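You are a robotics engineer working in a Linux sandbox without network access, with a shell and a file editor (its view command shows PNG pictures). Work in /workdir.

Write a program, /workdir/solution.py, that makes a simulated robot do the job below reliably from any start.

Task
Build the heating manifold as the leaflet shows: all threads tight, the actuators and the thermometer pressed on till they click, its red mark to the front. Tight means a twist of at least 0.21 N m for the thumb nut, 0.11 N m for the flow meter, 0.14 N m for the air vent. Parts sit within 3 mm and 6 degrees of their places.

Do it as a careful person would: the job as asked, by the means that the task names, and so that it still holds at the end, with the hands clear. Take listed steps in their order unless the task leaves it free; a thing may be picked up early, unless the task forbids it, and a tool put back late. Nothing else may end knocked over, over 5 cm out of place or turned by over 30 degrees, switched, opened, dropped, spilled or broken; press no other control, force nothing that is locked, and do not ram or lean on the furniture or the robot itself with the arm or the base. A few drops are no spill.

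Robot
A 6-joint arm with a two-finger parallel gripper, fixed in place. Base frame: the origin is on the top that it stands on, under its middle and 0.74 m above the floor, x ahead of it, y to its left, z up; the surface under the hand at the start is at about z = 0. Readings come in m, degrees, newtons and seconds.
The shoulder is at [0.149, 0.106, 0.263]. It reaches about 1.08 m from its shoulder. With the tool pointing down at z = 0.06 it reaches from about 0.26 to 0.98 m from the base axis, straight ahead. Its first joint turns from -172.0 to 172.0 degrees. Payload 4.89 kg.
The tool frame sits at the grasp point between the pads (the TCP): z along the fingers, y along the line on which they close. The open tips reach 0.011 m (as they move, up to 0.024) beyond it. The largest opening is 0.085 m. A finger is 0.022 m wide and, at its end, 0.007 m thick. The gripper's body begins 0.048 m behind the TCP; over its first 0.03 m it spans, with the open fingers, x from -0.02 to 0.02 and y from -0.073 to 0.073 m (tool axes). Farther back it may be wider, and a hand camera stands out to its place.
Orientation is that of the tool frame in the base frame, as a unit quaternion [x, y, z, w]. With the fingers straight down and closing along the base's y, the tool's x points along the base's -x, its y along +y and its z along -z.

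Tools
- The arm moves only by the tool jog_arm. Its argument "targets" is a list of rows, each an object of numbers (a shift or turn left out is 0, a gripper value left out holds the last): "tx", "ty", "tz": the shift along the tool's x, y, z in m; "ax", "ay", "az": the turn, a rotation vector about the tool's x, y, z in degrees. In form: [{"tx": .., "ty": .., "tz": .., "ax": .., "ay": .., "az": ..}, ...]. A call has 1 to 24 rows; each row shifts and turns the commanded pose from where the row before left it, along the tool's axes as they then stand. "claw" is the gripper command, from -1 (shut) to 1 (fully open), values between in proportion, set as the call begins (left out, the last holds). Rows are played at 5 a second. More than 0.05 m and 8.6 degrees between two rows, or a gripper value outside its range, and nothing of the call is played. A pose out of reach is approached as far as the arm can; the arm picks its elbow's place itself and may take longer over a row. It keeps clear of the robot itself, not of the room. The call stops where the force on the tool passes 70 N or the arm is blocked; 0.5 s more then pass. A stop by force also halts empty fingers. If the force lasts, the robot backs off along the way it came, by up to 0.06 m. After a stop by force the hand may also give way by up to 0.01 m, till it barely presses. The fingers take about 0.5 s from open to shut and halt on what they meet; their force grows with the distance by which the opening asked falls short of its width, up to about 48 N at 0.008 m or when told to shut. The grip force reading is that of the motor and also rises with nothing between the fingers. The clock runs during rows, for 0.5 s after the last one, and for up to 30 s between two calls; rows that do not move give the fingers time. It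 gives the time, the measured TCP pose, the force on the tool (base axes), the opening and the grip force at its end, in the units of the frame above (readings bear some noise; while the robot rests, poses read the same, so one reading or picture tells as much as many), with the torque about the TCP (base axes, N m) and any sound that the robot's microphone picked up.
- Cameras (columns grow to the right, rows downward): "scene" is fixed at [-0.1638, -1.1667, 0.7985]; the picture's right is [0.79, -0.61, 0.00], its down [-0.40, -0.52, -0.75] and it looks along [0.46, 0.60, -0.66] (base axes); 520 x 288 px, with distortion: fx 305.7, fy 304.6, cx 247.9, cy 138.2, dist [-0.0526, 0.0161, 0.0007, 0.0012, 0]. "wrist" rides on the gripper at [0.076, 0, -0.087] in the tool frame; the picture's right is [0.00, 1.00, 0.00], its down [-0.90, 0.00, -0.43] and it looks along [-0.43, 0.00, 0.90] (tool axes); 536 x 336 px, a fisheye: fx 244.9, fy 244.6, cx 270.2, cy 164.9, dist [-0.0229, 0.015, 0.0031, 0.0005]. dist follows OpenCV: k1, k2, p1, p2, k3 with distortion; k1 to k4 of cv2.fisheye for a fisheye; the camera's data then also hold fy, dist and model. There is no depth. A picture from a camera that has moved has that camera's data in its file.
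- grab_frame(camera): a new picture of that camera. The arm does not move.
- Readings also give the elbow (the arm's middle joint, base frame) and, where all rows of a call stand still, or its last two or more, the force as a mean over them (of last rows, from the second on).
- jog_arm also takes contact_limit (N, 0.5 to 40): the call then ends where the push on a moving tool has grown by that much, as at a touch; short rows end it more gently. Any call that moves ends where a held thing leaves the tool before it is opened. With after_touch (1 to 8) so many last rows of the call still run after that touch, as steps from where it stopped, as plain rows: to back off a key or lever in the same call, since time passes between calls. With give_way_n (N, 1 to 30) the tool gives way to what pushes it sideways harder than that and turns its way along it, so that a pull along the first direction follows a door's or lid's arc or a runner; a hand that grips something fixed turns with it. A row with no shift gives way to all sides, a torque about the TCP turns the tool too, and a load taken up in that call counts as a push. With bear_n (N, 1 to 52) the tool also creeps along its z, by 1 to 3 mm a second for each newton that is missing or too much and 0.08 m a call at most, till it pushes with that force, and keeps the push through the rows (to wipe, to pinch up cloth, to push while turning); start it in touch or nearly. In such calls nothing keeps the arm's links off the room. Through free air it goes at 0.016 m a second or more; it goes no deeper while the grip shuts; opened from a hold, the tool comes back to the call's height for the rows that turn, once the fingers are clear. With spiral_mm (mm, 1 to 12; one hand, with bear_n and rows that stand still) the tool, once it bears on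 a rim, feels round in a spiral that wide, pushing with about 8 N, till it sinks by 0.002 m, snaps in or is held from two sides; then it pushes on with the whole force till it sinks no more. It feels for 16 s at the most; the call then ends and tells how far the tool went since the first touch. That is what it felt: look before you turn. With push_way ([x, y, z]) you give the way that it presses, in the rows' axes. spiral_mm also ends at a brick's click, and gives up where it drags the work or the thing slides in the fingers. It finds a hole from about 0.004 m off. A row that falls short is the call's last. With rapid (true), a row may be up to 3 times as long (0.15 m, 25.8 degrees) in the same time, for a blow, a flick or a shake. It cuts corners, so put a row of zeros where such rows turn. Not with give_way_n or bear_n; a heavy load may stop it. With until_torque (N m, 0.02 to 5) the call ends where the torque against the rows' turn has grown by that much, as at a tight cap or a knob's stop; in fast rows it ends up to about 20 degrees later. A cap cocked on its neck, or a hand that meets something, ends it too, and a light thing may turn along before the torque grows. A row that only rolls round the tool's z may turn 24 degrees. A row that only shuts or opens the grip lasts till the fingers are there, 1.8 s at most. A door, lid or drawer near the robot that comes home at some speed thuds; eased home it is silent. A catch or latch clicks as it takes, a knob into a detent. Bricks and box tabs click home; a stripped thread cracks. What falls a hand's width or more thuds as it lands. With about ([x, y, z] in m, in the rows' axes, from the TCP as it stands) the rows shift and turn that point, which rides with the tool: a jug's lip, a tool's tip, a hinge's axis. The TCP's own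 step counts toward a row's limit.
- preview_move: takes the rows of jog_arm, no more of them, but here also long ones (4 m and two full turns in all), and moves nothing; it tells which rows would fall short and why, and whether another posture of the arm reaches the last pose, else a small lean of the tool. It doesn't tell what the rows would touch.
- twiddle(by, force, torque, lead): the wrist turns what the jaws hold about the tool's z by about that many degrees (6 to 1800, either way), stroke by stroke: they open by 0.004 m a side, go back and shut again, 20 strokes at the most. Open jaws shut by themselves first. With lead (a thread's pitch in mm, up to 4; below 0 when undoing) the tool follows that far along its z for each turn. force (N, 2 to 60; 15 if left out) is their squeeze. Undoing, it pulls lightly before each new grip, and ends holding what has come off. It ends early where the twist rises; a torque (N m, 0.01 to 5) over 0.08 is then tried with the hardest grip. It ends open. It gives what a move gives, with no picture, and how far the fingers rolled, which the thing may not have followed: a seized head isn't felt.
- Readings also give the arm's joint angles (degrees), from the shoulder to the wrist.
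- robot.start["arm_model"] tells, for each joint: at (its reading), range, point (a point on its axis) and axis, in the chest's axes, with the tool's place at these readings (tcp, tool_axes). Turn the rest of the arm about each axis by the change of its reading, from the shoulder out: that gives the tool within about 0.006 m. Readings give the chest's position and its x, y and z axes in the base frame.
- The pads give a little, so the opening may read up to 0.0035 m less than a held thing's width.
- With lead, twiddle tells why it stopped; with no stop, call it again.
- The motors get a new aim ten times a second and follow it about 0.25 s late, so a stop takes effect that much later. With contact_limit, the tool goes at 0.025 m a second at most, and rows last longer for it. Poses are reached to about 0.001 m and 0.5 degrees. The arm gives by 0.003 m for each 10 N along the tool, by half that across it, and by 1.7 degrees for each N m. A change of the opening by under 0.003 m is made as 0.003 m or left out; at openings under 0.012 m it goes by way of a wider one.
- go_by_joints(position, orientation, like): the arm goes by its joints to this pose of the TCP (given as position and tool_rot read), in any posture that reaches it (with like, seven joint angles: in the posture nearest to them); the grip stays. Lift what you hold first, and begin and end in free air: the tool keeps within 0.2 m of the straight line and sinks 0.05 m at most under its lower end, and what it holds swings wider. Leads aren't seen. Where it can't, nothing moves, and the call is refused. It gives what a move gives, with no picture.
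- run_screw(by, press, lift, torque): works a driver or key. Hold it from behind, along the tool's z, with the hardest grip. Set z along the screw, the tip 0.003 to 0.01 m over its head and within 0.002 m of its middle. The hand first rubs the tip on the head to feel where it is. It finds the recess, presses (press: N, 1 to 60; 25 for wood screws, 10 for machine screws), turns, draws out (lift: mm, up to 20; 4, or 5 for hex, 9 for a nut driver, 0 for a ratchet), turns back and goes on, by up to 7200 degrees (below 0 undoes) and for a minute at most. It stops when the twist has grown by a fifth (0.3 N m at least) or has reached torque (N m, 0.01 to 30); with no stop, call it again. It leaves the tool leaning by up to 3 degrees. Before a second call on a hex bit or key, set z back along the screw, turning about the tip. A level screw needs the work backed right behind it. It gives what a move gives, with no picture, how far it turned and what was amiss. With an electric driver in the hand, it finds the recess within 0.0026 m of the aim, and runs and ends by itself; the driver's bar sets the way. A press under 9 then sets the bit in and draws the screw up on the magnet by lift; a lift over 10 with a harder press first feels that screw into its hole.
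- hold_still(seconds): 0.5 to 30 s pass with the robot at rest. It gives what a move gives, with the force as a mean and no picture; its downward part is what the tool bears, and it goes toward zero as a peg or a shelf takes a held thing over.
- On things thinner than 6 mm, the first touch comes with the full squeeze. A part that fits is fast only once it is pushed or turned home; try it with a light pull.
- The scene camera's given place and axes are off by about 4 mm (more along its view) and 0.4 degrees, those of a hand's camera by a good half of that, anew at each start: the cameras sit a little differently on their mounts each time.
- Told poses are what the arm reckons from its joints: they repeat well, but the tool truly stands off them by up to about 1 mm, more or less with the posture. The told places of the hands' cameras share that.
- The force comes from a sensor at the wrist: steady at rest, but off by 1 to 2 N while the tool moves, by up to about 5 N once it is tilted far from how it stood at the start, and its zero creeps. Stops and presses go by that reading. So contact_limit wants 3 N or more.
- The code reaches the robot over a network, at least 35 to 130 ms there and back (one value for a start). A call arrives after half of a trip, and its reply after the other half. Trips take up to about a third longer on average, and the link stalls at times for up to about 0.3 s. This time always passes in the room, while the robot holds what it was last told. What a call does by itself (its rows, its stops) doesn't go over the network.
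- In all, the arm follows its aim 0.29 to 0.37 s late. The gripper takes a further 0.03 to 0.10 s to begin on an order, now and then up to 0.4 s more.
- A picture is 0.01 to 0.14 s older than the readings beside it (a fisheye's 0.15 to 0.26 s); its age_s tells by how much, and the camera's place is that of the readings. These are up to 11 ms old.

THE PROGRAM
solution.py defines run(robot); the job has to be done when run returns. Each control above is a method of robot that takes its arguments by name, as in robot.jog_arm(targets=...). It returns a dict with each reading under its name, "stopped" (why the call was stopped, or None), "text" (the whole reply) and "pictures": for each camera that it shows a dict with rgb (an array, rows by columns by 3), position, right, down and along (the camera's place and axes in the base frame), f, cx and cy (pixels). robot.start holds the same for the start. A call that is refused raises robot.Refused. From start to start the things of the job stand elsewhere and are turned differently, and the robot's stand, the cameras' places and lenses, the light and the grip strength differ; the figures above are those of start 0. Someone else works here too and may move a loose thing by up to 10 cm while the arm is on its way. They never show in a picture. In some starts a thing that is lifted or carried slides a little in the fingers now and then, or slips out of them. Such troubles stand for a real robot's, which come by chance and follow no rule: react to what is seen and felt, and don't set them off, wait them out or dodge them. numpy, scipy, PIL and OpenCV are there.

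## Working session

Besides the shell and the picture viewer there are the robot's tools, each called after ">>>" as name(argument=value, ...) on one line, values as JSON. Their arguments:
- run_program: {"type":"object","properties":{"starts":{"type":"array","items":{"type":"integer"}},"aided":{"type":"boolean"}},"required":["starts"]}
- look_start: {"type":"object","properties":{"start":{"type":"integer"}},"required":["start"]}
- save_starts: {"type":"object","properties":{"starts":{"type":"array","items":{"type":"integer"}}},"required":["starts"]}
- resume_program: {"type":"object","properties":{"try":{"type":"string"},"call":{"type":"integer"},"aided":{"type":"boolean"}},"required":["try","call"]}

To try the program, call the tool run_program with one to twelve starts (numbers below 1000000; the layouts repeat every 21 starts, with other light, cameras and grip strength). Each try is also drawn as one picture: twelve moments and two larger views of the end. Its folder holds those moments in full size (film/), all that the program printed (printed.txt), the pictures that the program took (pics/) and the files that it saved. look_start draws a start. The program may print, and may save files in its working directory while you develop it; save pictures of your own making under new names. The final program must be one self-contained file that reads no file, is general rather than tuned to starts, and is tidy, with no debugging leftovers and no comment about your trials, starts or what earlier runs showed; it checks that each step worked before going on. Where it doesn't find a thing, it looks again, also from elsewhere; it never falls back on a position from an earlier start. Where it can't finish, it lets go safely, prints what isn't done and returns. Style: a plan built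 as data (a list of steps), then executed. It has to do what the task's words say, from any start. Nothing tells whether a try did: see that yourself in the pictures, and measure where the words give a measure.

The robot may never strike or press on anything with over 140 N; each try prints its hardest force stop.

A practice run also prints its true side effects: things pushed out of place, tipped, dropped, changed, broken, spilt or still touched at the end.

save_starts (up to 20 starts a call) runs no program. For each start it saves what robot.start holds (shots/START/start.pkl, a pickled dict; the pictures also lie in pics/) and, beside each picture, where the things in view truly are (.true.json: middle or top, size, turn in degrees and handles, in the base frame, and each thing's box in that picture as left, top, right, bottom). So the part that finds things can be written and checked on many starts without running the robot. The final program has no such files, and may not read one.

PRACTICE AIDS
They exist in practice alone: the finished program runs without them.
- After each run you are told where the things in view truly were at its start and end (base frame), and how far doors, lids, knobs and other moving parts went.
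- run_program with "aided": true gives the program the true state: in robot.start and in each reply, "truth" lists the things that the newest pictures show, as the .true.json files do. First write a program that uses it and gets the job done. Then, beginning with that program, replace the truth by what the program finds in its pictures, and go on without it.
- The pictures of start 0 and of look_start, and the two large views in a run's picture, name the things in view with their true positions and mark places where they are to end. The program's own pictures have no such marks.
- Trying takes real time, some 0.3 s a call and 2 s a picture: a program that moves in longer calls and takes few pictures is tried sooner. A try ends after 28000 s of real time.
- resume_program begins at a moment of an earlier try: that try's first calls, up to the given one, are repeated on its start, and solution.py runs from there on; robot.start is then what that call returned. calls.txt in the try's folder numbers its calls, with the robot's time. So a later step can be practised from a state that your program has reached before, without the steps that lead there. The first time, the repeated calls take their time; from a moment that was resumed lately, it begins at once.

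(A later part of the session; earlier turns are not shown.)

```bash
cd /workdir; ls; wc -l src/*.py; cat dev/mk.sh; cat src/00_head.py src/10_geometry.py src/20_models.py src/25_plan.py
```

```text
__pycache__
dev
log.txt
pics
runs
shots
solution.py
src
start0
v
    12 src/00_head.py
   249 src/10_geometry.py
   120 src/20_models.py
    23 src/25_plan.py
   406 src/30_vision.py
   314 src/35_bench.py
   218 src/40_arm.py
   231 src/50_planning.py
   435 src/60_job.py
  2008 total
#!/bin/sh
cd /workdir; for f in src/*.py "$@"; do cat $f; printf '\n\n'; done > solution.py
"""Builds the heating manifold as its leaflet shows."""
import contextlib
import copy
import functools
import itertools
import math
from collections import Counter, namedtuple

import cv2
import numpy as np
from scipy.spatial.transform import Rotation

# ---------------------------------------------------------------- geometry
# Lengths are in mm and angles in degrees. A pose is a 4 x 4 matrix.

X, Y, Z = np.eye(3)
RED, BLUE, BRASS, GREY, ANY, WOOD = range(6)


def unit(v):
    return v / np.maximum(np.linalg.norm(v, axis=-1, keepdims=True), 1e-9)


def wrap(angle):
    return (angle + 180.0) % 360.0 - 180.0


def turn(vector):
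    """Rotation matrix of a rotation vector."""
    return cv2.Rodrigues(np.radians(np.asarray(vector, float)))[0]


def turn_of(R):
    return Rotation.from_matrix(R).as_rotvec(degrees=True)


def angle_between(a, b):
    return math.degrees(math.acos(np.clip(unit(a) @ unit(b), -1, 1)))


def swing(a, b):
    """The least rotation that takes direction a to direction b."""
    axis = np.cross(a, b)
    if np.linalg.norm(axis) < 1e-9:
        axis = np.cross(a, X if abs(unit(a)[0]) < 0.9 else Y)
    return turn(unit(axis) * angle_between(a, b))


def heading(v):
    return math.degrees(math.atan2(v[1], v[0]))


def pose(p=(0, 0, 0), R=None):
    T = np.eye(4)
    T[:3, 3] = p
    if R is not None:
        T[:3, :3] = R
    return T


def flat(x, y, z, yaw=0.0):
    return pose((x, y, z), turn(Z * yaw))


def inverse(T):
    return pose(-T[:3, :3].T @ T[:3, 3], T[:3, :3].T)


def apply(T, points):
    return np.asarray(points, float) @ T[:3, :3].T + T[:3, 3]


def shifted(T, shift):
    return pose(T[:3, 3] + shift, T[:3, :3])


def nudged(T, step):
    """T after a shift and a turn about its own origin, both in the outer frame's axes."""
    return pose(T[:3, 3] + step[:3], turn(step[3:6]) @ T[:3, :3])


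def spread(a, b, gap):
    """Evenly spaced values strictly between a and b."""
    n = max(1, round(abs(b - a) / gap))
    return a + (np.arange(n) + 0.5) * (b - a) / n


def lattice(*ranges):
    """The points with whole coordinates in a box."""
    return np.array(list(itertools.product(*(range(low, high + 1) for low, high in ranges))), float)


def slab(origin, rays, low, high):
    """Where rays enter and leave the layer low..high of one coordinate."""
    rays = np.where(np.abs(rays) < 1e-9, 1e-9, rays)
    a, b = (low - origin) / rays, (high - origin) / rays
    return np.minimum(a, b), np.maximum(a, b)


class Block:
    """A box. With drawn=False it hides and blocks things but lends no edges to a fit."""

    def __init__(self, xs, ys, zs, paint=ANY, drawn=True, at=None):
        self.low = np.array([min(xs), min(ys), min(zs)], float)
        self.high = np.array([max(xs), max(ys), max(zs)], float)
        self.paint, self.drawn = paint, drawn
        self.at = np.eye(4) if at is None else at

    def distance(self, points):
        out = np.maximum(self.low - points, points - self.high)
        return np.linalg.norm(np.maximum(out, 0), axis=-1) + np.minimum(out.max(-1), 0)

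    def entry(self, eye, rays, shrink):
        shrink = np.minimum(shrink, (self.high - self.low) / 2)
        near, far = slab(eye, rays, self.low + shrink, self.high - shrink)
        near, far = near.max(-1), far.min(-1)
        return np.where((near < far) & (far > 0), near, np.inf)

    def edges(self, eye, gap):
        points, tangents = [], []
        for k in range(3):
            if self.high[k] - self.low[k] < 2:
                continue
            along = spread(self.low[k] + 0.7, self.high[k] - 0.7, gap)
            i, j = (k + 1) % 3, (k + 2) % 3
            for a in {self.low[i], self.high[i]}:
                for b in {self.low[j], self.high[j]}:
                    line = np.empty((len(along), 3))
                    line[:, k], line[:, i], line[:, j] = along, a, b
                    points.append(line)
                    tangents.append(np.tile(np.eye(3)[k], (len(along), 1)))
        return np.vstack(points), np.vstack(tangents)

    def skin(self, gap):
        ticks = [np.linspace(a, b, max(2, math.ceil((b - a) / gap) + 1)) for a, b in zip(self.low, self.high)]
        grid = np.stack(np.meshgrid(*ticks), -1).reshape(-1, 3)
        return grid[self.distance(grid) > -1e-6]


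class Underside(Block):
    """A face that lends its edges only to views from below."""

    def edges(self, eye, gap):
        return super().edges(eye, gap) if eye[2] < self.low[2] else (np.empty((0, 3)), np.empty((0, 3)))


class Round:
    """A cylinder or tube along z. rims tells which of its two ends show as edges."""

    def __init__(self, radius, zs, paint=ANY, bore=0.0, rims=(True, True), drawn=True, at=None):
        self.radius, self.bore, self.zs = radius, bore, zs
        self.low, self.high = np.array([-radius, -radius, zs[0]]), np.array([radius, radius, zs[1]])
        self.paint, self.rims, self.drawn = paint, rims, drawn
        self.at = np.eye(4) if at is None else at

    def distance(self, points):
        side = np.hypot(points[..., 0], points[..., 1]) - self.radius
        end = np.maximum(self.zs[0] - points[..., 2], points[..., 2] - self.zs[1])
        return np.hypot(np.maximum(side, 0), np.maximum(end, 0)) + np.minimum(np.maximum(side, end), 0)

    def entry(self, eye, rays, shrink):
        a = rays[:, 0] ** 2 + rays[:, 1] ** 2 + 1e-12
        middle = -(rays[:, :2] @ eye[:2]) / a
        miss = eye[:2] @ eye[:2] - a * middle ** 2
        near, far = slab(eye[2], rays[:, 2], self.zs[0] + shrink, self.zs[1] - shrink)
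        half = np.sqrt(np.maximum((self.radius - shrink) ** 2 - miss, 0) / a)
        near, far = np.maximum(near, middle - half), np.minimum(far, middle + half)
        if self.bore and shrink >= 0:
            half = np.sqrt(np.maximum((self.bore + shrink) ** 2 - miss, 0) / a)
            near = np.where(np.abs(near - middle) < half, middle + half, near)
        return np.where((near < far) & (far > 0), near, np.inf)

    def edges(self, eye, gap):
        points, tangents = [np.empty((0, 3))], [np.empty((0, 3))]
        for z, shows in zip(self.zs, self.rims):
            for radius in (self.radius, self.bore):
                if shows and radius:
                    a = spread(0, 2 * np.pi, min(gap / radius, 0.4))
                    points.append(np.c_[radius * np.cos(a), radius * np.sin(a), np.full(len(a), z)])
                    tangents.append(np.c_[-np.sin(a), np.cos(a), 0 * a])
        off = math.hypot(eye[0], eye[1])
        if off > self.radius + 1 and self.zs[1] - self.zs[0] > 2.5:
            zs = spread(*self.zs, gap)
            for side in (-1, 1):
                a = math.atan2(eye[1], eye[0]) + side * math.acos(self.radius / off)
                points.append(np.c_[np.tile([self.radius * math.cos(a), self.radius * math.sin(a)], (len(zs), 1)), zs])
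                tangents.append(np.tile(Z, (len(zs), 1)))
        return np.vstack(points), np.vstack(tangents)

    def skin(self, gap):
        a = spread(0, 2 * np.pi, min(gap / self.radius, 0.5))
        zs = np.linspace(*self.zs, max(2, math.ceil((self.zs[1] - self.zs[0]) / gap) + 1))
        return np.vstack([np.c_[self.radius * np.cos(a), self.radius * np.sin(a), np.full(len(a), z)] for z in zs])


def placed(solids, T, drawn=True):
    """Copies of the solids, carried along by T."""
    out = [copy.copy(solid) for solid in solids]
    for solid in out:
        solid.at, solid.drawn = T @ solid.at, solid.drawn and drawn
    return out


def skin_of(solids, gap):
    return np.vstack([apply(solid.at, solid.skin(gap)) for solid in solids])


def first_hit(solids, eye, rays, shrink=0.0):
    """For each ray, how far off the first solid is and its index (-1 for none)."""
    depth, index = np.full(len(rays), np.inf), np.full(len(rays), -1)
    for k, solid in enumerate(solids):
        R = solid.at[:3, :3]
        t = solid.entry((eye - solid.at[:3, 3]) @ R, rays @ R, shrink)
        index[t < depth] = k
        depth = np.minimum(depth, t)
    return depth, index


class Crowd:
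    """Many solids, with quick ways to single out those that matter."""

    def __init__(self, solids):
        self.solids = list(solids)
        middles = np.array([apply(solid.at, (solid.low + solid.high) / 2) for solid in self.solids])
        halves = np.array([np.abs(solid.at[:3, :3]) @ (solid.high - solid.low) / 2 for solid in self.solids])
        self.low, self.high = middles - halves, middles + halves

    def _gaps(self, low, high):
        """For each solid, a lower bound on its distance from a box."""
        return np.linalg.norm(np.maximum(np.maximum(self.low - high, low - self.high), 0), axis=-1)

    def in_line(self, eye, point, radius):
        """The solids that may show in front of or behind a ball."""
        line = point + np.arange(-np.linalg.norm(point - eye), 120, 20)[:, None, None] * unit(point - eye)
        return [self.solids[k] for k in np.flatnonzero(self._gaps(line, line).min(0) < radius + 10)]

    def _distances(self, k, points):
        solid = self.solids[k]
        return solid.distance((points - solid.at[:3, 3]) @ solid.at[:3, :3])

    def room(self, points):
        """For each point, its distance from the nearest solid."""
        return np.min([self._distances(k, points) for k in range(len(self.solids))], axis=0)

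    def tops(self, points, below):
        """For each point, the top of the highest solid over or under it that ends below some height."""
        heights = np.zeros(len(points))
        near = np.all((self.low < points.max(0))[:, :2] & (self.high > points.min(0))[:, :2], axis=1)
        for k in np.flatnonzero(near & (self.high[:, 2] < below)):
            over = self._distances(k, points * (1, 1, 0) + Z * self.high[k, 2]) < 0.2
            heights = np.maximum(heights, over * self.high[k, 2])
        return heights

    def clearance(self, points, enough):
        """The least distance between the points and the solids, up to enough."""
        gaps = self._gaps(points.min(0), points.max(0))
        for k in np.argsort(gaps):
            if gaps[k] > max(enough, 0):
                break
            enough = min(enough, self._distances(k, points).min())
        return enough
# ---------------------------------------------------------------- the things
# The kit's frame lies on the table under the plate's middle, x to the back, y to the left.

def tip_reach(opening):
    """How far the finger tips reach beyond the TCP."""
    return math.sqrt(57.5 ** 2 - (opening / 2 - 5.5) ** 2) - 32.7


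def hand_solids(opening, with_camera=True):
    """The hand in the tool frame. The outer link of each finger runs from its knuckle back to a knee."""
    y, tip, bend = opening / 2, tip_reach(opening), math.radians(38.4 - 0.53 * opening)
    solids = [Block((-20, 20), (-38, 38), (-80, -48))]
    for s in (-1, 1):
        knuckle, knee = np.array([0, s * (y + 25.7), tip - 51]), np.array([0, s * (30.6 + 31.7 * math.cos(bend)), 31.7 * math.sin(bend) - 83.5])
        solids += [Block((-11, 11), (s * y, s * (y + 7.5)), (tip - 38, tip)),
                   Block((-7, 7), (s * y, s * (y + 13)), (tip - 38, tip - 6.5)),
                   Block((-19.5, 19.5), (s * y, s * (y + 16)), (-62, tip - 38)),
                   Block((-14, 14), (s * y, knuckle[1]), (tip - 60, tip - 42)),
                   Block((-15, 15), (-6.5, 6.5), (-53.5, 6), at=pose(knuckle, swing(Z, knuckle - knee))),
                   Block((-17, 17), (s * 20, knee[1] + s * 4), (-92, knee[2]))]
    if with_camera:
        solids += [Round(40, (-290, -78)), Block((62, 100), (-20, 20), (-120, -80)), Block((-58, -35), (-22, 22), (-128, -82))]
    return solids


BOARD_TOP, CRADLE_TOP, BAR_HEIGHT = 12.0, 35.0, 36.0
CIRCUITS = (25, -25, -75)
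TABLE = Block((-430, 362), (-610, 630), (-30, 0))
BOARD = Block((-168, 168), (-430, 448), (0, BOARD_TOP))
FLOOR = [TABLE, Block((-170.5, 170.5), (-432.5, 450.5), (0, BOARD_TOP))]  # the board with its bevelled rim
RACK = Block((-150, 150), (-209.5, -181.5), (BOARD_TOP, 27), WOOD)
LEAFLET = Block((0, 130), (-200, 225), (0, 315), at=pose((175, 0, 0), turn(Y * 30)))
BERTHS = np.array([(7, 244.5, 47), (7, 324.5, 47)])
CRADLES = [Block((x + e * 102, x + e * 126), (y + a, y + b), (BOARD_TOP, top), WOOD)
           for x, y, z in BERTHS for e in (-1, 1) for a, b, top in ((-27, -19, z), (-19, 19, CRADLE_TOP), (19, 27, z))]
ROBOT_STAND = [Block((-100, 152), (-219, 132), (64, 102)), Round(105, (0, 64)), Round(30, (100, 900), at=pose((-60, -180, 0)))]


def plate_solids():
    solids = [Block((-94.5, 94.5), (-150, 150), (BOARD_TOP, 16), GREY)]
    for e, paint in ((-1, BLUE), (1, RED)):
        solids += [Block((e * 77, e * 91.3), (-30, 30), (16, 16.01), paint),
                   Block((-71.8, 71.8), (e * 103.2, e * 144.8), (16, 41.2), GREY),
                   Block((-26, 26), (e * 103.2, e * 127), (41.2, 61.3), GREY),
                   Round(3.9, (61.3, 97), GREY, at=pose((0, e * 115, 0)))]
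        for f in (-1, 1):
            solids += [Block((e * 63.8, e * 72.1), (f * 103.2, f * 127), (41.2, 52.6), paint),
                       Block((e * 24, e * 31.4), (f * 136.4, f * 145), (41.2, 51), paint),
                       Block((e * 58.5, e * 66), (f * 136.4, f * 145), (41.2, 51), paint)]
    return solids


def bar_solids(paint, first_port, other_ports):
    """A bar lies along x with its union toward +x."""
    lengthwise = pose((0, 0, 18), turn(Y * 90))
    solids = [Block((-135, 135), (-18, 18), (3, 33)), Block((-135, 135), (-15, 15), (0, BAR_HEIGHT), GREY),
              Block((-86.5, 86.5), (-18.05, 18.05), (14.1, 21.9), paint),
              Round(14, (135, 161), BRASS, drawn=False, at=lengthwise), Round(12, (-141, -135), BRASS, drawn=False, at=lengthwise)]
    solids += [Block((x - 1.7, x + 1.7), (-15.05, 15.05), (30, BAR_HEIGHT + 0.05), paint) for x in (-98.4, 96.3)]
    solids += placed(first_port, pose((75, 0, BAR_HEIGHT)))
    for x in CIRCUITS:
        solids += placed(other_ports, pose((x, 0, BAR_HEIGHT))) + placed(OUTLET, pose((x, 0, 0)))
    return solids


class Kind:
    """A sort of part, in a frame at the middle of its foot.

    The fingers close along its y, on the stretch hold = (width, from z, to z). symmetry is the least
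    turn about z that leaves it alike (0: any); a reversible part is the same upside down. marks are
    regions whose colour tells which way round it lies. It is gripped by asking for squeeze less than its
    width, fitted with the hand leaning by most_lean at the most, and may be put down at the tilts in rests."""

    def __init__(self, name, solids, paint, hold, symmetry=0, reversible=False, in_rack=None, marks=(), squeeze=9, most_lean=62, rests=(0,)):
        self.name, self.solids, self.paint, self.hold = name, solids, paint, hold
        self.symmetry, self.reversible, self.in_rack = symmetry, reversible, in_rack
        self.squeeze, self.most_lean, self.rests = squeeze, most_lean, rests
        self.skin = skin_of(solids, 5)
        low, high = self.skin.min(0), self.skin.max(0)
        self.long = high[0] - low[0] > 100
        self.middle = np.array([0, 0, (max(low[2], 0) + high[2]) / 2])
        self.radius = np.linalg.norm(self.skin - self.middle, axis=1).max()
        self.halo = Block(*zip(low - 4, high + 4)).skin(np.prod(high - low + 8) ** (1 / 3) / 10)
        self.probes = np.vstack([self.halo] + [apply(s.at, (s.low + s.high) / 4 + s.skin(12) / 2) for s in solids if s.paint in (RED, BLUE)]
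                                + [mark.skin(3) for mark in marks])
        self.paints = np.array([solid.paint for solid in solids] + [paint])


PLATE = Kind("base plate", plate_solids(), GREY, None, symmetry=360)
BOSS = [Round(11.1, (0, 10), BRASS, bore=8.8)]
VALVE = [Round(14.3, (0, 10), BRASS), Round(12.2, (10, 12), BRASS, rims=(False, True)), Round(1.5, (12, 15), GREY, drawn=False)]
OUTLET = [Round(15, (-8, 0), BRASS, drawn=False), Round(13.2, (-18, -8), BRASS, rims=(True, False))]
UNION = [Block((146, 158), (-7, 7), (14, 24))]
POCKET = [Round(8.9, (0, 15.7), BRASS, bore=5.5)]
FLOW_BAR = Kind("flow bar", bar_solids(RED, POCKET, BOSS), GREY, (36, 13, 33), symmetry=360, marks=UNION, rests=(0, 35, 122))
RETURN_BAR = Kind("return bar", bar_solids(BLUE, BOSS, VALVE), GREY, (36, 13, 33), symmetry=360, marks=UNION, rests=(0, 35, 122))
BARS = (FLOW_BAR, RETURN_BAR)
UNDERSIDE = [Underside((-63.9, 63.9), (-12, 12), (8, 8), GREY), Round(4.1, (7.99, 8), GREY, rims=(True, False)),
             Underside((-67, -64), (-12, 12), (0, 0)), Underside((64, 67), (-12, 12), (0, 0))]
STRAP = Kind("clamp strap", [Block((-67, 67), (-12, 12), (12.5, 12.5), GREY), Round(4.1, (12.5, 12.51), GREY, rims=(False, True)),
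                             Block((-67, 67), (-12, 12), (8, 12.4), GREY, drawn=False)] + UNDERSIDE
             + [Block((e * 64, e * 67), (-12, 12), (0, 8), drawn=False) for e in (-1, 1)], GREY, (24, 3, 12.5), symmetry=180, rests=(0, 60, 180))
NUT = Kind("thumb nut", [Round(8, (0, 6), BRASS, bore=3.8), Round(14.9, (6, 16), BRASS, bore=3.8)], BRASS, (29.5, 6.5, 16),
           most_lean=22, rests=(0, 15, 30, 60, 90, 180))
METER = Kind("flow meter", [Round(8, (0, 8), BRASS, drawn=False), Round(10, (8, 15), BRASS, drawn=False), Round(10.7, (15, 32), GREY),
                            Round(7, (32, 52), GREY, rims=(False, False)), Round(7, (52, 61), rims=(False, True))], GREY, (21.4, 23, 32),
             in_rack=19, most_lean=3, rests=(0, 90))
LOCK_RING = Kind("lock ring", [Round(15, (0, 22), RED, bore=12.3)], RED, (30, 7, 22), reversible=True, squeeze=5, rests=(0, 15, 90))
VENT = Kind("air vent", [Round(8, (0, 8), BRASS), Round(10.3, (8, 16), BRASS, drawn=False), Round(15, (16, 47.6), BRASS),
                         Round(12.8, (47.6, 50), BRASS, rims=(False, True)), Round(4.3, (50, 58), GREY)], BRASS, (30, 31, 47.6),
            in_rack=19, most_lean=3, rests=(0, 90))
THERMOMETER = Kind("thermometer", [Round(3.6, (0, 12), GREY), Round(16.2, (12, 14.5), GREY, rims=(True, False)), Round(20, (14.5, 25)),
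                                   Round(18.6, (24, 25.2), GREY, rims=(False, True)), Round(1.5, (25, 25.4), rims=(False, True))], GREY, (40, 16, 25.2),
                   symmetry=360, in_rack=15, most_lean=22, rests=(44, 60, 75, 180))
ADAPTER = Kind("adapter ring", [Round(21.6, (0, 3), GREY, bore=14.9), Round(17.4, (3, 12), GREY, bore=14.9)], GREY, (34.8, 4.5, 12),
               squeeze=5, most_lean=22, rests=(0, 15, 30, 45, 60, 70, 180))
RINGS = (LOCK_RING, ADAPTER)
ACTUATOR = Kind("valve actuator", [Round(21.7, (0, 16), GREY), Round(21.7, (16, 43), GREY, rims=(False, False)),
                                   Round(19.2, (43, 47.4), GREY, rims=(False, True)), Round(8.6, (47.4, 50.6), BLUE)], GREY, (43.4, 26, 43),
                most_lean=52, rests=(0, 15, 90))
# ---------------------------------------------------------------- the plan
# A step brings a part to its seat, given in the frame of its host. Coming down, the part meets what it
# goes over at the height entry above the seat and comes to a halt at halt; from there it may have to be
# screwed or pressed home.

Step = namedtuple("Step", "kind host seat entry halt finish", defaults=(0, None))
Screw = namedtuple("Screw", "lead torque")
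Press = namedtuple("Press", "forces")
CLICK = Press((32, 42, 52))

PLAN = [
    Step(FLOW_BAR, PLATE, flat(45, 0, 41.2, 90), entry=20),
    Step(RETURN_BAR, PLATE, flat(-45, 0, 41.2, 90), entry=20),
    *[Step(STRAP, PLATE, flat(0, y, 69.2), entry=22) for y in (115, -115)],
    *[Step(NUT, PLATE, flat(0, y, 82), entry=15, halt=7.5, finish=Screw(1.25, 0.36)) for y in (115, -115)],
    *[Step(METER, FLOW_BAR, flat(x, 0, 39), entry=7, halt=6, finish=Screw(2, 0.24)) for x in CIRCUITS],
    *[Step(LOCK_RING, FLOW_BAR, flat(x, 0, 36), entry=65) for x in CIRCUITS],
    Step(VENT, RETURN_BAR, flat(75, 0, 39), entry=7, halt=6, finish=Screw(2, 0.28)),
    Step(THERMOMETER, FLOW_BAR, flat(75, 0, 39.7, 90), entry=12, halt=11, finish=CLICK),
    *[Step(ADAPTER, RETURN_BAR, flat(x, 0, 36), entry=15) for x in CIRCUITS],
    *[Step(ACTUATOR, RETURN_BAR, flat(x, 0, 40), entry=11, halt=2, finish=CLICK) for x in CIRCUITS],
]
PARTS = Counter(step.kind for step in PLAN)
```

```bash
cd /workdir; cat src/30_vision.py
```

```text
# ---------------------------------------------------------------- seeing

GLARE = 230


class View:
    """A picture with its camera. mount corrects the camera's told place, in the camera's axes, and gains its colour cast."""

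    def __init__(self, picture, mount, gains, tool, opening):
        self.rgb = picture["rgb"]
        u, _, v = np.linalg.svd(np.array([picture["right"], picture["down"], picture["along"]], float).T)
        self.told = pose(np.array(picture["position"]) * 1000, u @ v)
        self.focal = np.array([picture["f"], picture["fy"]], float)
        self.centre = np.array([picture["cx"], picture["cy"]], float)
        self.lens = np.array(picture["dist"], float)
        self.tool, self.of_changes = tool, False
        self.remount(mount)
        self.usable = self._usable(opening)
        self.rebalance(gains)

    def remount(self, mount):
        self.T = self.told @ mount
        self.eye = self.T[:3, 3]

    def rebalance(self, gains):
        r, g, b = cv2.split(np.float32(np.minimum(self.rgb * gains, 255)))
        self.tones = np.dstack([0.3 * r + 0.55 * g + 0.15 * b, 1.2 * (r - g), 1.5 * (g - b)])
        self.dimness = 10 + 0.3 * np.median(self.tones[self.usable > 0, 0])
        scale = np.float32(self.usable / (self.tones[..., 0] + self.dimness))[..., None]
        self.slopes = [cv2.Sobel(self.tones, -1, dx, 1 - dx, scale=1 / 8) * scale for dx in (1, 0)]
        self.paints = self._paints(*(cv2.GaussianBlur(c, (0, 0), 0.6) for c in (r, g, b)))
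        steepest = cv2.dilate(np.linalg.norm(np.dstack(self.slopes), axis=-1), np.ones((7, 7)))
        self.crisp = np.clip(steepest / 0.04 - 0.5, 0, 1)[..., None]  # a glare on the wood is grey too, but has no edges
        self.may_be = self.paints.copy()  # brass in a glare shows white
        self.may_be[..., BRASS] = np.maximum(self.paints[..., BRASS], np.clip((self.tones[..., 0] - GLARE) / 30 + 1, 0, 0.8))

    def _usable(self, opening):
        """Pixels that show the room, not the lens's rim or the hand."""
        mask = np.zeros(self.rgb.shape[:2], np.uint8)
        mask[3:-3, 3:-3] = 1
        v, u = np.indices(mask.shape)
        mask[np.hypot(u - self.centre[0], v - self.centre[1]) > 1.04 * self.focal[0]] = 0
        mask[self.shadow(placed(hand_solids(opening, with_camera=False), self.tool))] = 0
        return mask

    def shadow(self, solids):
        """The pixels that some solids take up."""
        mask = np.zeros(self.rgb.shape[:2], np.uint8)
        for solid in solids:
            corners = self.project(apply(solid.at, solid.skin(max(12, np.max(solid.high - solid.low) / 8))))
            cv2.fillConvexPoly(mask, cv2.convexHull(np.round(corners).astype(np.int32)), 1)
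        return cv2.dilate(mask, np.ones((5, 5), np.uint8)) > 0

    def _usual(self, image, share):
        """What an image of values from 0 to 1 mostly is around each pixel, but at least a share of what it is on wood."""
        wood = max(np.percentile(image[self.usable > 0], 70), 0.2)
        coarse = np.where(self.usable > 0, image, wood)[2::4, 2::4]
        around = cv2.medianBlur(np.uint8(np.clip(coarse, 0, 1) * 255), 25).astype(np.float32) / 255
        return np.maximum(cv2.resize(around, image.shape[::-1]), share * wood)

    def _paints(self, r, g, b):
        """How surely each pixel is red, blue, brass or grey (white and black too), as against the wood around it."""
        warmth, light = (r - b) / (r + 12), r / 255
        wood = self._usual(warmth, 0.6)
        red = np.clip(((r - g) / (r + 12) - 0.6 * wood - 0.15) / 0.15, 0, 1)
        blue = np.clip(((b - r) / (b + 12) - 0.15) / 0.15, 0, 1)
        brass = np.clip(((g - b) / (g + 12) - 0.7 * wood - 0.11) / 0.12, 0, 1 - red)
        grey = np.maximum((0.85 - warmth / wood) / 0.35, (0.55 - light / self._usual(light, 0.2)) / 0.15)
        return np.dstack([red, blue, brass, np.clip(grey, 0, (1 - red - brass) * (1 - blue))]).astype(np.float32)

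    def without(self, earlier, distance):
        """This view with its colours blanked wherever an earlier one from the same place shows the same."""
        rays = self.rays(np.dstack(np.indices(self.usable.shape)[::-1]))
        old = earlier.sample(earlier.tones, earlier.project(self.eye + distance * rays)).reshape(self.tones.shape)
        off = np.linalg.norm(self.tones - np.clip(self.tones, cv2.erode(old, None), cv2.dilate(old, None)), axis=-1) / (old[..., 0] + self.dimness)
        view = copy.copy(self)
        view.of_changes, view.changed = True, cv2.morphologyEx(np.float32(cv2.medianBlur(off, 3) > 0.06), cv2.MORPH_CLOSE, np.ones((5, 5)))
        view.alike = self.usable * (1 - view.changed) * (old[..., 0] < GLARE)
        view.paints = view.may_be = self.may_be * view.changed[..., None]
        return view

    def looks_on(self, block, frame):
        """The pixels whose rays meet the top of a block."""
        v, u = np.mgrid[2:self.rgb.shape[0]:4, 2:self.rgb.shape[1]:4]
        rays = self.rays(np.c_[u.ravel(), v.ravel()]) @ frame[:3, :3]
        hit = np.isfinite(block.entry(apply(inverse(frame), self.eye), rays, 10.0))
        return cv2.resize(np.uint8(hit.reshape(u.shape)), self.rgb.shape[1::-1], interpolation=cv2.INTER_NEAREST)

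    def project(self, points, T=None):
        T = self.T if T is None else T
        x, y, z = np.moveaxis((points - T[:3, 3]) @ T[:3, :3], -1, 0)
        k, r = self.lens, np.hypot(x, y) + 1e-9
        a = np.minimum(np.arctan2(r, z), 1.5)
        a2 = a * a
        scale = a * (1 + a2 * (k[0] + a2 * (k[1] + a2 * (k[2] + a2 * k[3])))) / r
        return np.stack([x * scale, y * scale], -1) * self.focal + self.centre

    def rays(self, pixels):
        plain = ((np.asarray(pixels, float) - self.centre) / self.focal).reshape(-1, 1, 2)
        plain = cv2.fisheye.undistortPoints(plain, np.eye(3), self.lens).reshape(-1, 2)
        return unit(np.c_[plain, np.ones(len(plain))]) @ self.T[:3, :3].T

    def sample(self, image, pixels):
        """The image's values at an array of pixel positions (0 outside)."""
        where = np.asarray(pixels, np.float32).reshape(-1, 2)
        count = len(where)
        where = np.vstack([where, np.zeros((-count % 512 or 512, 2), np.float32)]).reshape(-1, 512, 2)
        values = cv2.remap(image, where, None, cv2.INTER_LINEAR)
        return values.reshape(-1, *image.shape[2:])[:count].reshape(np.shape(pixels)[:-1] + image.shape[2:])

    def shows(self, points):
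        return self.sample(self.usable, self.project(points)) > 0


class Outline:
    """The edges of a model that one view should show, and how strong the picture's edges are near them."""
    STEP = 0.5

    def __init__(self, view, solids, T, reach, gap, cover=()):
        self.view = view
        eye = apply(inverse(T), view.eye)
        points, tangents = [], []
        for solid in solids:
            if solid.drawn:
                p, t = solid.edges(apply(inverse(solid.at), eye), gap)
                points.append(apply(solid.at, p))
                tangents.append(t @ solid.at[:3, :3].T)
        points, tangents = np.vstack(points), np.vstack(tangents)
        keep = np.flatnonzero(view.shows(apply(T, points)))
        rays, depth = unit(points[keep] - eye), np.linalg.norm(points[keep] - eye, axis=1)
        seen = first_hit(solids, eye, rays, 0.15)[0] > depth - 0.5
        seen &= first_hit(cover, view.eye, rays @ T[:3, :3].T, -1.0)[0] > depth - 4
        self.keep = keep = keep[seen]
        self.points = points[keep]
        self.pixels = view.project(apply(T, self.points))
        along = unit(view.project(apply(T, self.points + 0.1 * tangents[keep])) - self.pixels)
        self.normals = along[:, ::-1] * (1, -1)
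        self.offsets = np.arange(-reach, reach + 0.01, self.STEP)
        across = np.arange(-reach - 0.5, reach + 0.51, self.STEP)
        grid = self.pixels[:, None] + across[:, None] * self.normals[:, None]
        tones = sum(view.sample(view.tones, grid + side * along[:, None]) for side in (-1, 0, 1)) / 3
        self.change = np.linalg.norm(tones[:, 2:] - tones[:, :-2], axis=-1) / (tones[:, 1:-1, 0] + view.dimness)
        self.change *= view.sample(view.usable, grid[:, 1:-1])

    def misses(self, T, camera=None):
        """How far, across the edges, the model at T lies from where this outline was drawn."""
        return np.sum((self.view.project(apply(T, self.points), camera) - self.pixels) * self.normals, -1)

    def merits(self, T, shifts):
        """For each shift of the model at T, how much of the outline then lies on edges of the picture."""
        pixels = self.view.project(apply(T, self.points) + shifts[:, None])
        across = sum(self.view.sample(self.view.slopes[k], pixels) * self.normals[:, k, None] for k in (0, 1))
        change = np.sum(across ** 2, axis=-1)
        return np.sum(change / (change + 0.1 ** 2), axis=1)

    def peaks(self):
        """The picture's edges on each normal: their offsets and weights (0 where there is none)."""
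        before, here, after = self.change[:, :-2], self.change[:, 1:-1], self.change[:, 2:]
        bend = np.minimum(before - 2 * here + after, -1e-6)
        offsets = self.offsets[1:-1] + self.STEP * np.clip(0.5 * (before - after) / bend, -0.5, 0.5)
        return offsets, (here > before) * (here >= after) * here ** 2 / (here ** 2 + 0.05 ** 2)

    def matches(self, misses, width):
        """The edge that each point is drawn to from where it lies now, and the weight of that match."""
        offsets, weights = self.peaks()
        weights = weights * np.exp(-0.5 * ((offsets - misses[:, None]) / width) ** 2)
        rows, best = np.arange(len(weights)), weights.argmax(1)
        return offsets[rows, best], weights[rows, best]


def solve(outlines, misses_of, sigma, widths, start=None):
    """Finds the parameters that lay the outlines on the pictures' edges.

    misses_of(x) gives each outline's misses; sigma is how far each parameter may be from start."""
    sigma = np.asarray(sigma, float)
    free = np.flatnonzero(sigma)
    start = np.zeros(len(sigma)) if start is None else start
    x, now = np.zeros(len(sigma)), np.concatenate(misses_of(np.zeros(len(sigma))))
    slopes = np.stack([(np.concatenate(misses_of(np.eye(len(sigma))[k] * 0.05)) - now) / 0.05 for k in free], 1)
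    for width in widths:
        misses = misses_of(x)
        found = [outline.matches(m, width) for outline, m in zip(outlines, misses)]
        errors = np.concatenate([f[0] for f in found]) - np.concatenate(misses)
        weights = np.concatenate([f[1] for f in found])
        prior = sigma[free] ** -2.0
        normal = slopes.T @ (weights[:, None] * slopes) + np.diag(prior)
        x[free] += np.linalg.solve(normal, slopes.T @ (weights * errors) - prior * (x - start)[free])
    return x


def calibrate(views, T):
    """Fits the plate's place and the camera's true mount together, from views at several rolls."""
    mount = np.eye(4)
    for reach, widths in ((7, (4, 3, 2)), (3, (1.5, 1, 1)), (2, (0.8, 0.7, 0.6))):
        outlines = [Outline(view, PLATE.solids, T, reach, 3) for view in views]

        def misses_of(x):
            return [outline.misses(nudged(T, x[:6]), view.T @ nudged(np.eye(4), x[6:12] + np.r_[x[12 + 3 * k:15 + 3 * k], 0, 0, 0]))
                    for k, (view, outline) in enumerate(zip(views, outlines))]

        told = np.r_[np.zeros(6), -mount[:3, 3], -turn_of(mount[:3, :3]), np.zeros(3 * len(views))]
        x = solve(outlines, misses_of, [5, 5, 0.1, 0, 0, 1] + [1, 1, 1, 0.1, 0.1, 0.1] + [0.08] * 3 * len(views), widths, told)
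        T, mount = nudged(T, x[:6]), mount @ nudged(np.eye(4), x[6:12])
        for view in views:
            view.remount(mount)
    return T, mount


def white_balance(views, T):
    """The gains for red, green and blue that give the plate at T its own grey."""
    points = apply(T, np.mgrid[-60:61:5, -80:81:5, 16:17].reshape(3, -1).T)
    colours = np.vstack([view.sample(view.rgb, view.project(points))[view.shows(points)] for view in views]) + 0.5
    colours = colours[colours.max(1) <= np.percentile(colours.max(1), 60)]
    gains = (0.96, 1, 1.025) / np.mean(colours / colours[:, 1:2], axis=0)
    return gains / gains.min()


class Sighting:
    """Lays the model of one kind of part on some views, near a given place."""

    def __init__(self, views, kind, near, others, most=2):
        self.kind, self.others, self.gap = kind, others, 4 if kind.long else 2.5
        middle = apply(near, kind.middle)
        shares = {view: view.shows(apply(near, kind.halo[::7])).mean() for view in views}
        views = [view for view in views if shares[view] > 0.3]
        self.views = sorted(views, key=lambda view: np.sum((view.eye - middle) ** 2 * (2, 2, 1)) / shares[view] ** 3 / (1 + view.of_changes))[:most]
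        self.covers = [others.in_line(view.eye, middle, kind.radius + 10) for view in self.views]

    def _outlines(self, T, reach):
        return [Outline(view, self.kind.solids, T, reach, self.gap, cover) for view, cover in zip(self.views, self.covers)]

    def fit(self, T, sigma, reaches=(6, 2.5), axes=np.eye(3)):
        """The pose near T that suits the pictures' edges; sigma holds three shifts and three turns in the given axes."""
        middle, total = pose(self.kind.middle), np.zeros(6)
        for reach in reaches if self.views else ():
            def moved(x):
                return nudged(T @ middle, np.r_[axes @ x[:3], axes @ x[3:]]) @ inverse(middle)

            outlines = self._outlines(T, reach)
            x = solve(outlines, lambda x: [o.misses(moved(x)) for o in outlines], sigma, reach * np.array([0.55, 0.4, 0.3]), -total)
            T, total = moved(x), total + x
        return T

    def likeliest(self, T, shifts, count):
        """T at those few of some shifts where the pictures have the most edges along the part's."""
        merits, picks = sum((outline.merits(T, shifts) for outline in self._outlines(T, 1)), -1e-6 * np.linalg.norm(shifts, axis=1)), []
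        for _ in range(count):
            picks.append(shifts[merits.argmax()])
            merits[np.linalg.norm(shifts - picks[-1], axis=1) < 1.9] = -1
        return [shifted(T, shift) for shift in picks]

    def settle(self, T, sigma, reach):
        """The best fit within some reach of T on its level."""
        starts = self.likeliest(T, lattice((-reach, reach), (-reach, reach), (0, 0)), 3)
        return max((self.fit(start, sigma, (3, 2)) for start in starts), key=self.score)

    def sweep(self, T, reach):
        """As settle, for something large whose turn is only roughly known."""
        coarse, shifts = copy.copy(self), 3 * lattice((-reach // 3, reach // 3), (-reach // 3, reach // 3), (0, 0))
        coarse.gap = 16
        starts = [coarse.likeliest(T @ flat(0, 0, 0, yaw), shifts, 1)[0] for yaw in range(-16, 17, 2)]
        return max((coarse.fit(start, (3, 3, 0, 0, 0, 2), (4, 2.5)) for start in starts), key=coarse.edge_match)

    def _colour_match(self, T, shifts):
        """For each shift of T: how well the part's colours fill its shape and end at its border."""
        right, judged = 0.0, 10.0
        points, middle = apply(T, self.kind.probes), apply(T, self.kind.middle)
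        for view, cover in zip(self.views, self.covers):
            eye, rays = apply(inverse(T), view.eye), unit(points - view.eye)
            depth, index = first_hit(self.kind.solids, eye, rays @ T[:3, :3], 0.8)
            around = first_hit(self.kind.solids, eye, rays @ T[:3, :3], -2.0)[1] < 0
            counts = (around | (index >= 0)) & (self.kind.paints[index] != ANY) & (first_hit(cover, view.eye, rays)[0] >= depth - 4)
            pixels = view.project(points[counts]) + (view.project(middle + shifts) - view.project(middle))[:, None]
            seen = view.sample(view.usable, pixels)
            inside, outside = (seen * view.sample(paints, pixels)[:, np.arange(counts.sum()), self.kind.paints[index[counts]]]
                               for paints in (view.may_be, view.paints))
            right = right + inside @ ~around[counts]
            judged = judged + (0.2 + 0.8 * seen) @ ~around[counts] + outside @ around[counts]
        return right / judged * np.ones(len(shifts))

    def align(self, T, reach, axes=(X, Y)):
        """The best colour match, and the pose for it, among shifts of T along two axes."""
        steps = np.linspace(-reach, reach, 9)
        shifts = (steps[:, None, None] * axes[0] + steps[:, None] * axes[1]).reshape(-1, 3)
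        match = self._colour_match(T, shifts) - 1e-3 * np.linalg.norm(shifts, axis=1)
        return match.max(), shifted(T, shifts[match.argmax()])

    def alike_share(self, T):
        """How much of what should show of the part at T is surely as it was, in a view of changes."""
        view, points = self.views[0], apply(T, self.kind.probes)
        rays = unit(points - view.eye)
        depth, index = first_hit(self.kind.solids, apply(inverse(T), view.eye), rays @ T[:3, :3], 0.8)
        pixels = view.project(points[(index >= 0) & (first_hit(self.covers[0], view.eye, rays)[0] >= depth - 4)])
        alike, changed = (view.sample(image, pixels).sum() for image in (view.alike, view.changed * view.usable))
        return alike / (alike + changed + 0.1 * len(pixels) + 1)

    def edge_match(self, T, above=-np.inf):
        """How well the pictures show the part's edges at T, from 0 to 1; only those above some height on it count."""
        matches = [o.matches(np.zeros(len(o.points)), 0.7)[1][o.points[:, 2] > above] for o in self._outlines(T, 2)]
        return np.concatenate([[0.0] * 3] + matches).mean()

    def score(self, T):
        """How well the views bear the part out at T, from 0 to 1, by its colours and its edges."""
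        return (self._colour_match(T, np.zeros((1, 3)))[0] + self.edge_match(T)) / 2

    def score_by_edges(self, T):
        """As score, with the edges counting for more than the colours."""
        return (self.score(T) + self.edge_match(T)) / 2

    def right_way_round(self, T):
        """An upright bar's pose, turned end for end if its ports and its union show that it lies that way."""
        ways = [self.fit(way, (2, 2, 0, 0, 0, 1), (4, 2.5)) for way in (T, T @ flat(0, 0, 0, 180))]
        return max(ways, key=lambda way: self.score(way) + self.edge_match(way, above=BAR_HEIGHT + 1))


def fit_held(view, kind, T, tip):
    """The pose of a held part that was at T, but may have slid or tipped between the fingers."""
    sighting, axes = Sighting([view], kind, T, Crowd(ROBOT_STAND)), view.tool[:3, :3]
    pivot, found = view.tool @ pose(Z * (tip - 4)), []
    for by in (0, -6, 6, -13, 13):
        tipped = pivot @ pose(R=turn(Y * by)) @ inverse(pivot) @ T
        for start in [tipped] + sighting.likeliest(tipped, lattice((-7, 7), (-1, 1), (-5, 15)) @ axes.T, 3):
            fitted = sighting.fit(start, (1, 0.7, 1, 0.1, 0.7, 0.1), (3, 2), axes)
            x, _, z = (start - tipped)[:3, 3] @ axes
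            found.append((sighting.edge_match(fitted) - 0.015 * abs(x) - 0.015 * min(abs(z), 4) - 0.1 * (by != 0), fitted))
    return max(found, key=lambda pair: pair[0])[1]


def toward_mark(view, T):
    """The thermometer's pose, turned about its stem so that x points from the hub to the red mark; None if they don't show."""
    grid = np.dstack(np.mgrid[-18:18.1:0.25, -18:18.1:0.25])
    points = apply(T, np.dstack([grid, grid[..., 0] * 0 + THERMOMETER.hold[2]]))
    tones = view.sample(view.tones, view.project(points))
    light, red = tones[..., 0], tones[..., 1] / (tones[..., 0] + view.dimness)

    def within(point, radius):
        return np.linalg.norm(grid - point, axis=-1) < radius

    def blob(image, size, where, radius):
        smooth = cv2.GaussianBlur(image, (0, 0), 4 * size) * where
        weights = np.maximum(image - smooth.max() / 2, 0) * within(grid.reshape(-1, 2)[smooth.argmax()], radius) + 1e-9
        return np.tensordot(weights, grid, 2) / weights.sum(), smooth.max()

    hub = blob(np.median(light) - light - np.maximum(tones[..., 1], 0), 0.8, within(0, 5), 2.5)[0]
    mark, redness = blob(red - np.median(red), 1.5, within(hub, 14) & ~within(hub, 7), 7.5)
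    if redness < 0.06 or abs(np.linalg.norm(mark - hub) - 11) > 1.5 or not view.shows(points[within(mark, 4)]).all():
        return None
    return T @ flat(0, 0, 0, heading(mark - hub))


class Chart:
    """The colours that views agree on over a level of some frame; with crisp, only those near an edge."""

    def __init__(self, views, weights, frame, extent, height, cell, crisp=False):
        self.frame, self.height, self.cell = frame, height, cell
        self.xs, self.ys = np.meshgrid(np.arange(*extent[0], cell), np.arange(*extent[1], cell), indexing="ij")
        points = apply(frame, np.dstack([self.xs, self.ys, self.xs * 0 + height]))
        total, seen = 0.0, 0.01
        for view, weight in zip(views, weights):
            pixels = view.project(points).astype(np.float32)
            steep = unit(np.float32(view.eye - points))[..., 2:] ** 5
            weight = cv2.remap(weight, pixels, None, cv2.INTER_NEAREST) * steep
            paints = cv2.remap(view.paints * view.crisp if crisp else view.paints, pixels, None, cv2.INTER_LINEAR)
            total, seen = total + weight * paints, seen + weight
        self.paints = total / seen

    def spots(self, paint):
        """Small patches of one colour, as rows of score, x, y, z and yaw."""
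        near, wide = (cv2.GaussianBlur(self.paints[..., paint], (0, 0), size / self.cell) for size in (10, 25))
        scores = near - wide
        i, j = np.nonzero((scores > 0.1) & (scores >= cv2.dilate(scores, np.ones((5, 5)))))
        return np.c_[scores[i, j], self.xs[i, j], self.ys[i, j], i * 0 + self.height, i * 0]

    def shapes(self, kind):
        """Places and turns where the colours suit a long part seen from above, as rows like those of spots."""
        top = kind.halo[kind.halo[:, 2] == kind.halo[:, 2].max()]
        probes = np.vstack([top * (0.93, 0.75, 1), top[::2] * (1.1, 1.3, 1)])
        index = first_hit(kind.solids, Z * 5000, unit(probes - Z * 5000))[1]
        groups = np.where(index < 0, -1, kind.paints[index])
        worth = [(-1 if g < 0 else 1 if g == kind.paint else 0.4) / np.sum(groups == g) for g in groups]
        pad, size = math.ceil(1.4 * kind.radius / self.cell), math.ceil(20 / self.cell)
        level = np.pad(self.paints, ((pad, pad), (pad, pad), (0, 1)))
        i, j = np.nonzero(cv2.blur(self.paints[..., kind.paint] + self.paints[..., BRASS], (size, size)) > 0.5)
        cells = np.ravel_multi_index((i, j, 0 * i), level.shape)[:, None]
        found = []
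        for yaw in range(0, kind.symmetry, 6):
            di, dj = np.round(probes @ turn(Z * yaw)[:2].T / self.cell).astype(int).T + pad
            scores = level.take(cells + np.ravel_multi_index((di, dj, kind.paints[index]), level.shape)) @ np.float32(worth)
            found.append(np.c_[scores, self.xs[i, j], self.ys[i, j], i * 0 + self.height, i * 0 + yaw][scores > 0.2])
        return np.vstack(found)

    def best(self, rows, count, length=25, width=25):
        """The poses of the best rows, no two within that length and width of each other at about one height."""
        places = []
        while len(rows) and len(places) < count:
            row = rows[rows[:, 0].argmax()]
            places.append(self.frame @ flat(*row[1:]))
            rows = rows[np.any(np.abs((rows[:, 1:4] - row[1:4]) @ turn(Z * row[4])) > (length, width, 40), axis=1)]
        return places


def unexplained(view, solids, within=1):
    """For each colour, the pixels where it can't be owed to one of the solids."""
    solids = [] if view.of_changes else solids
    free = view.usable * within * ~view.shadow([solid for solid in solids if solid.paint == ANY])
    return np.dstack([free * ~view.shadow([s for s in solids if s.paint == paint]) for paint in range(ANY)]).astype(np.float32)
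```

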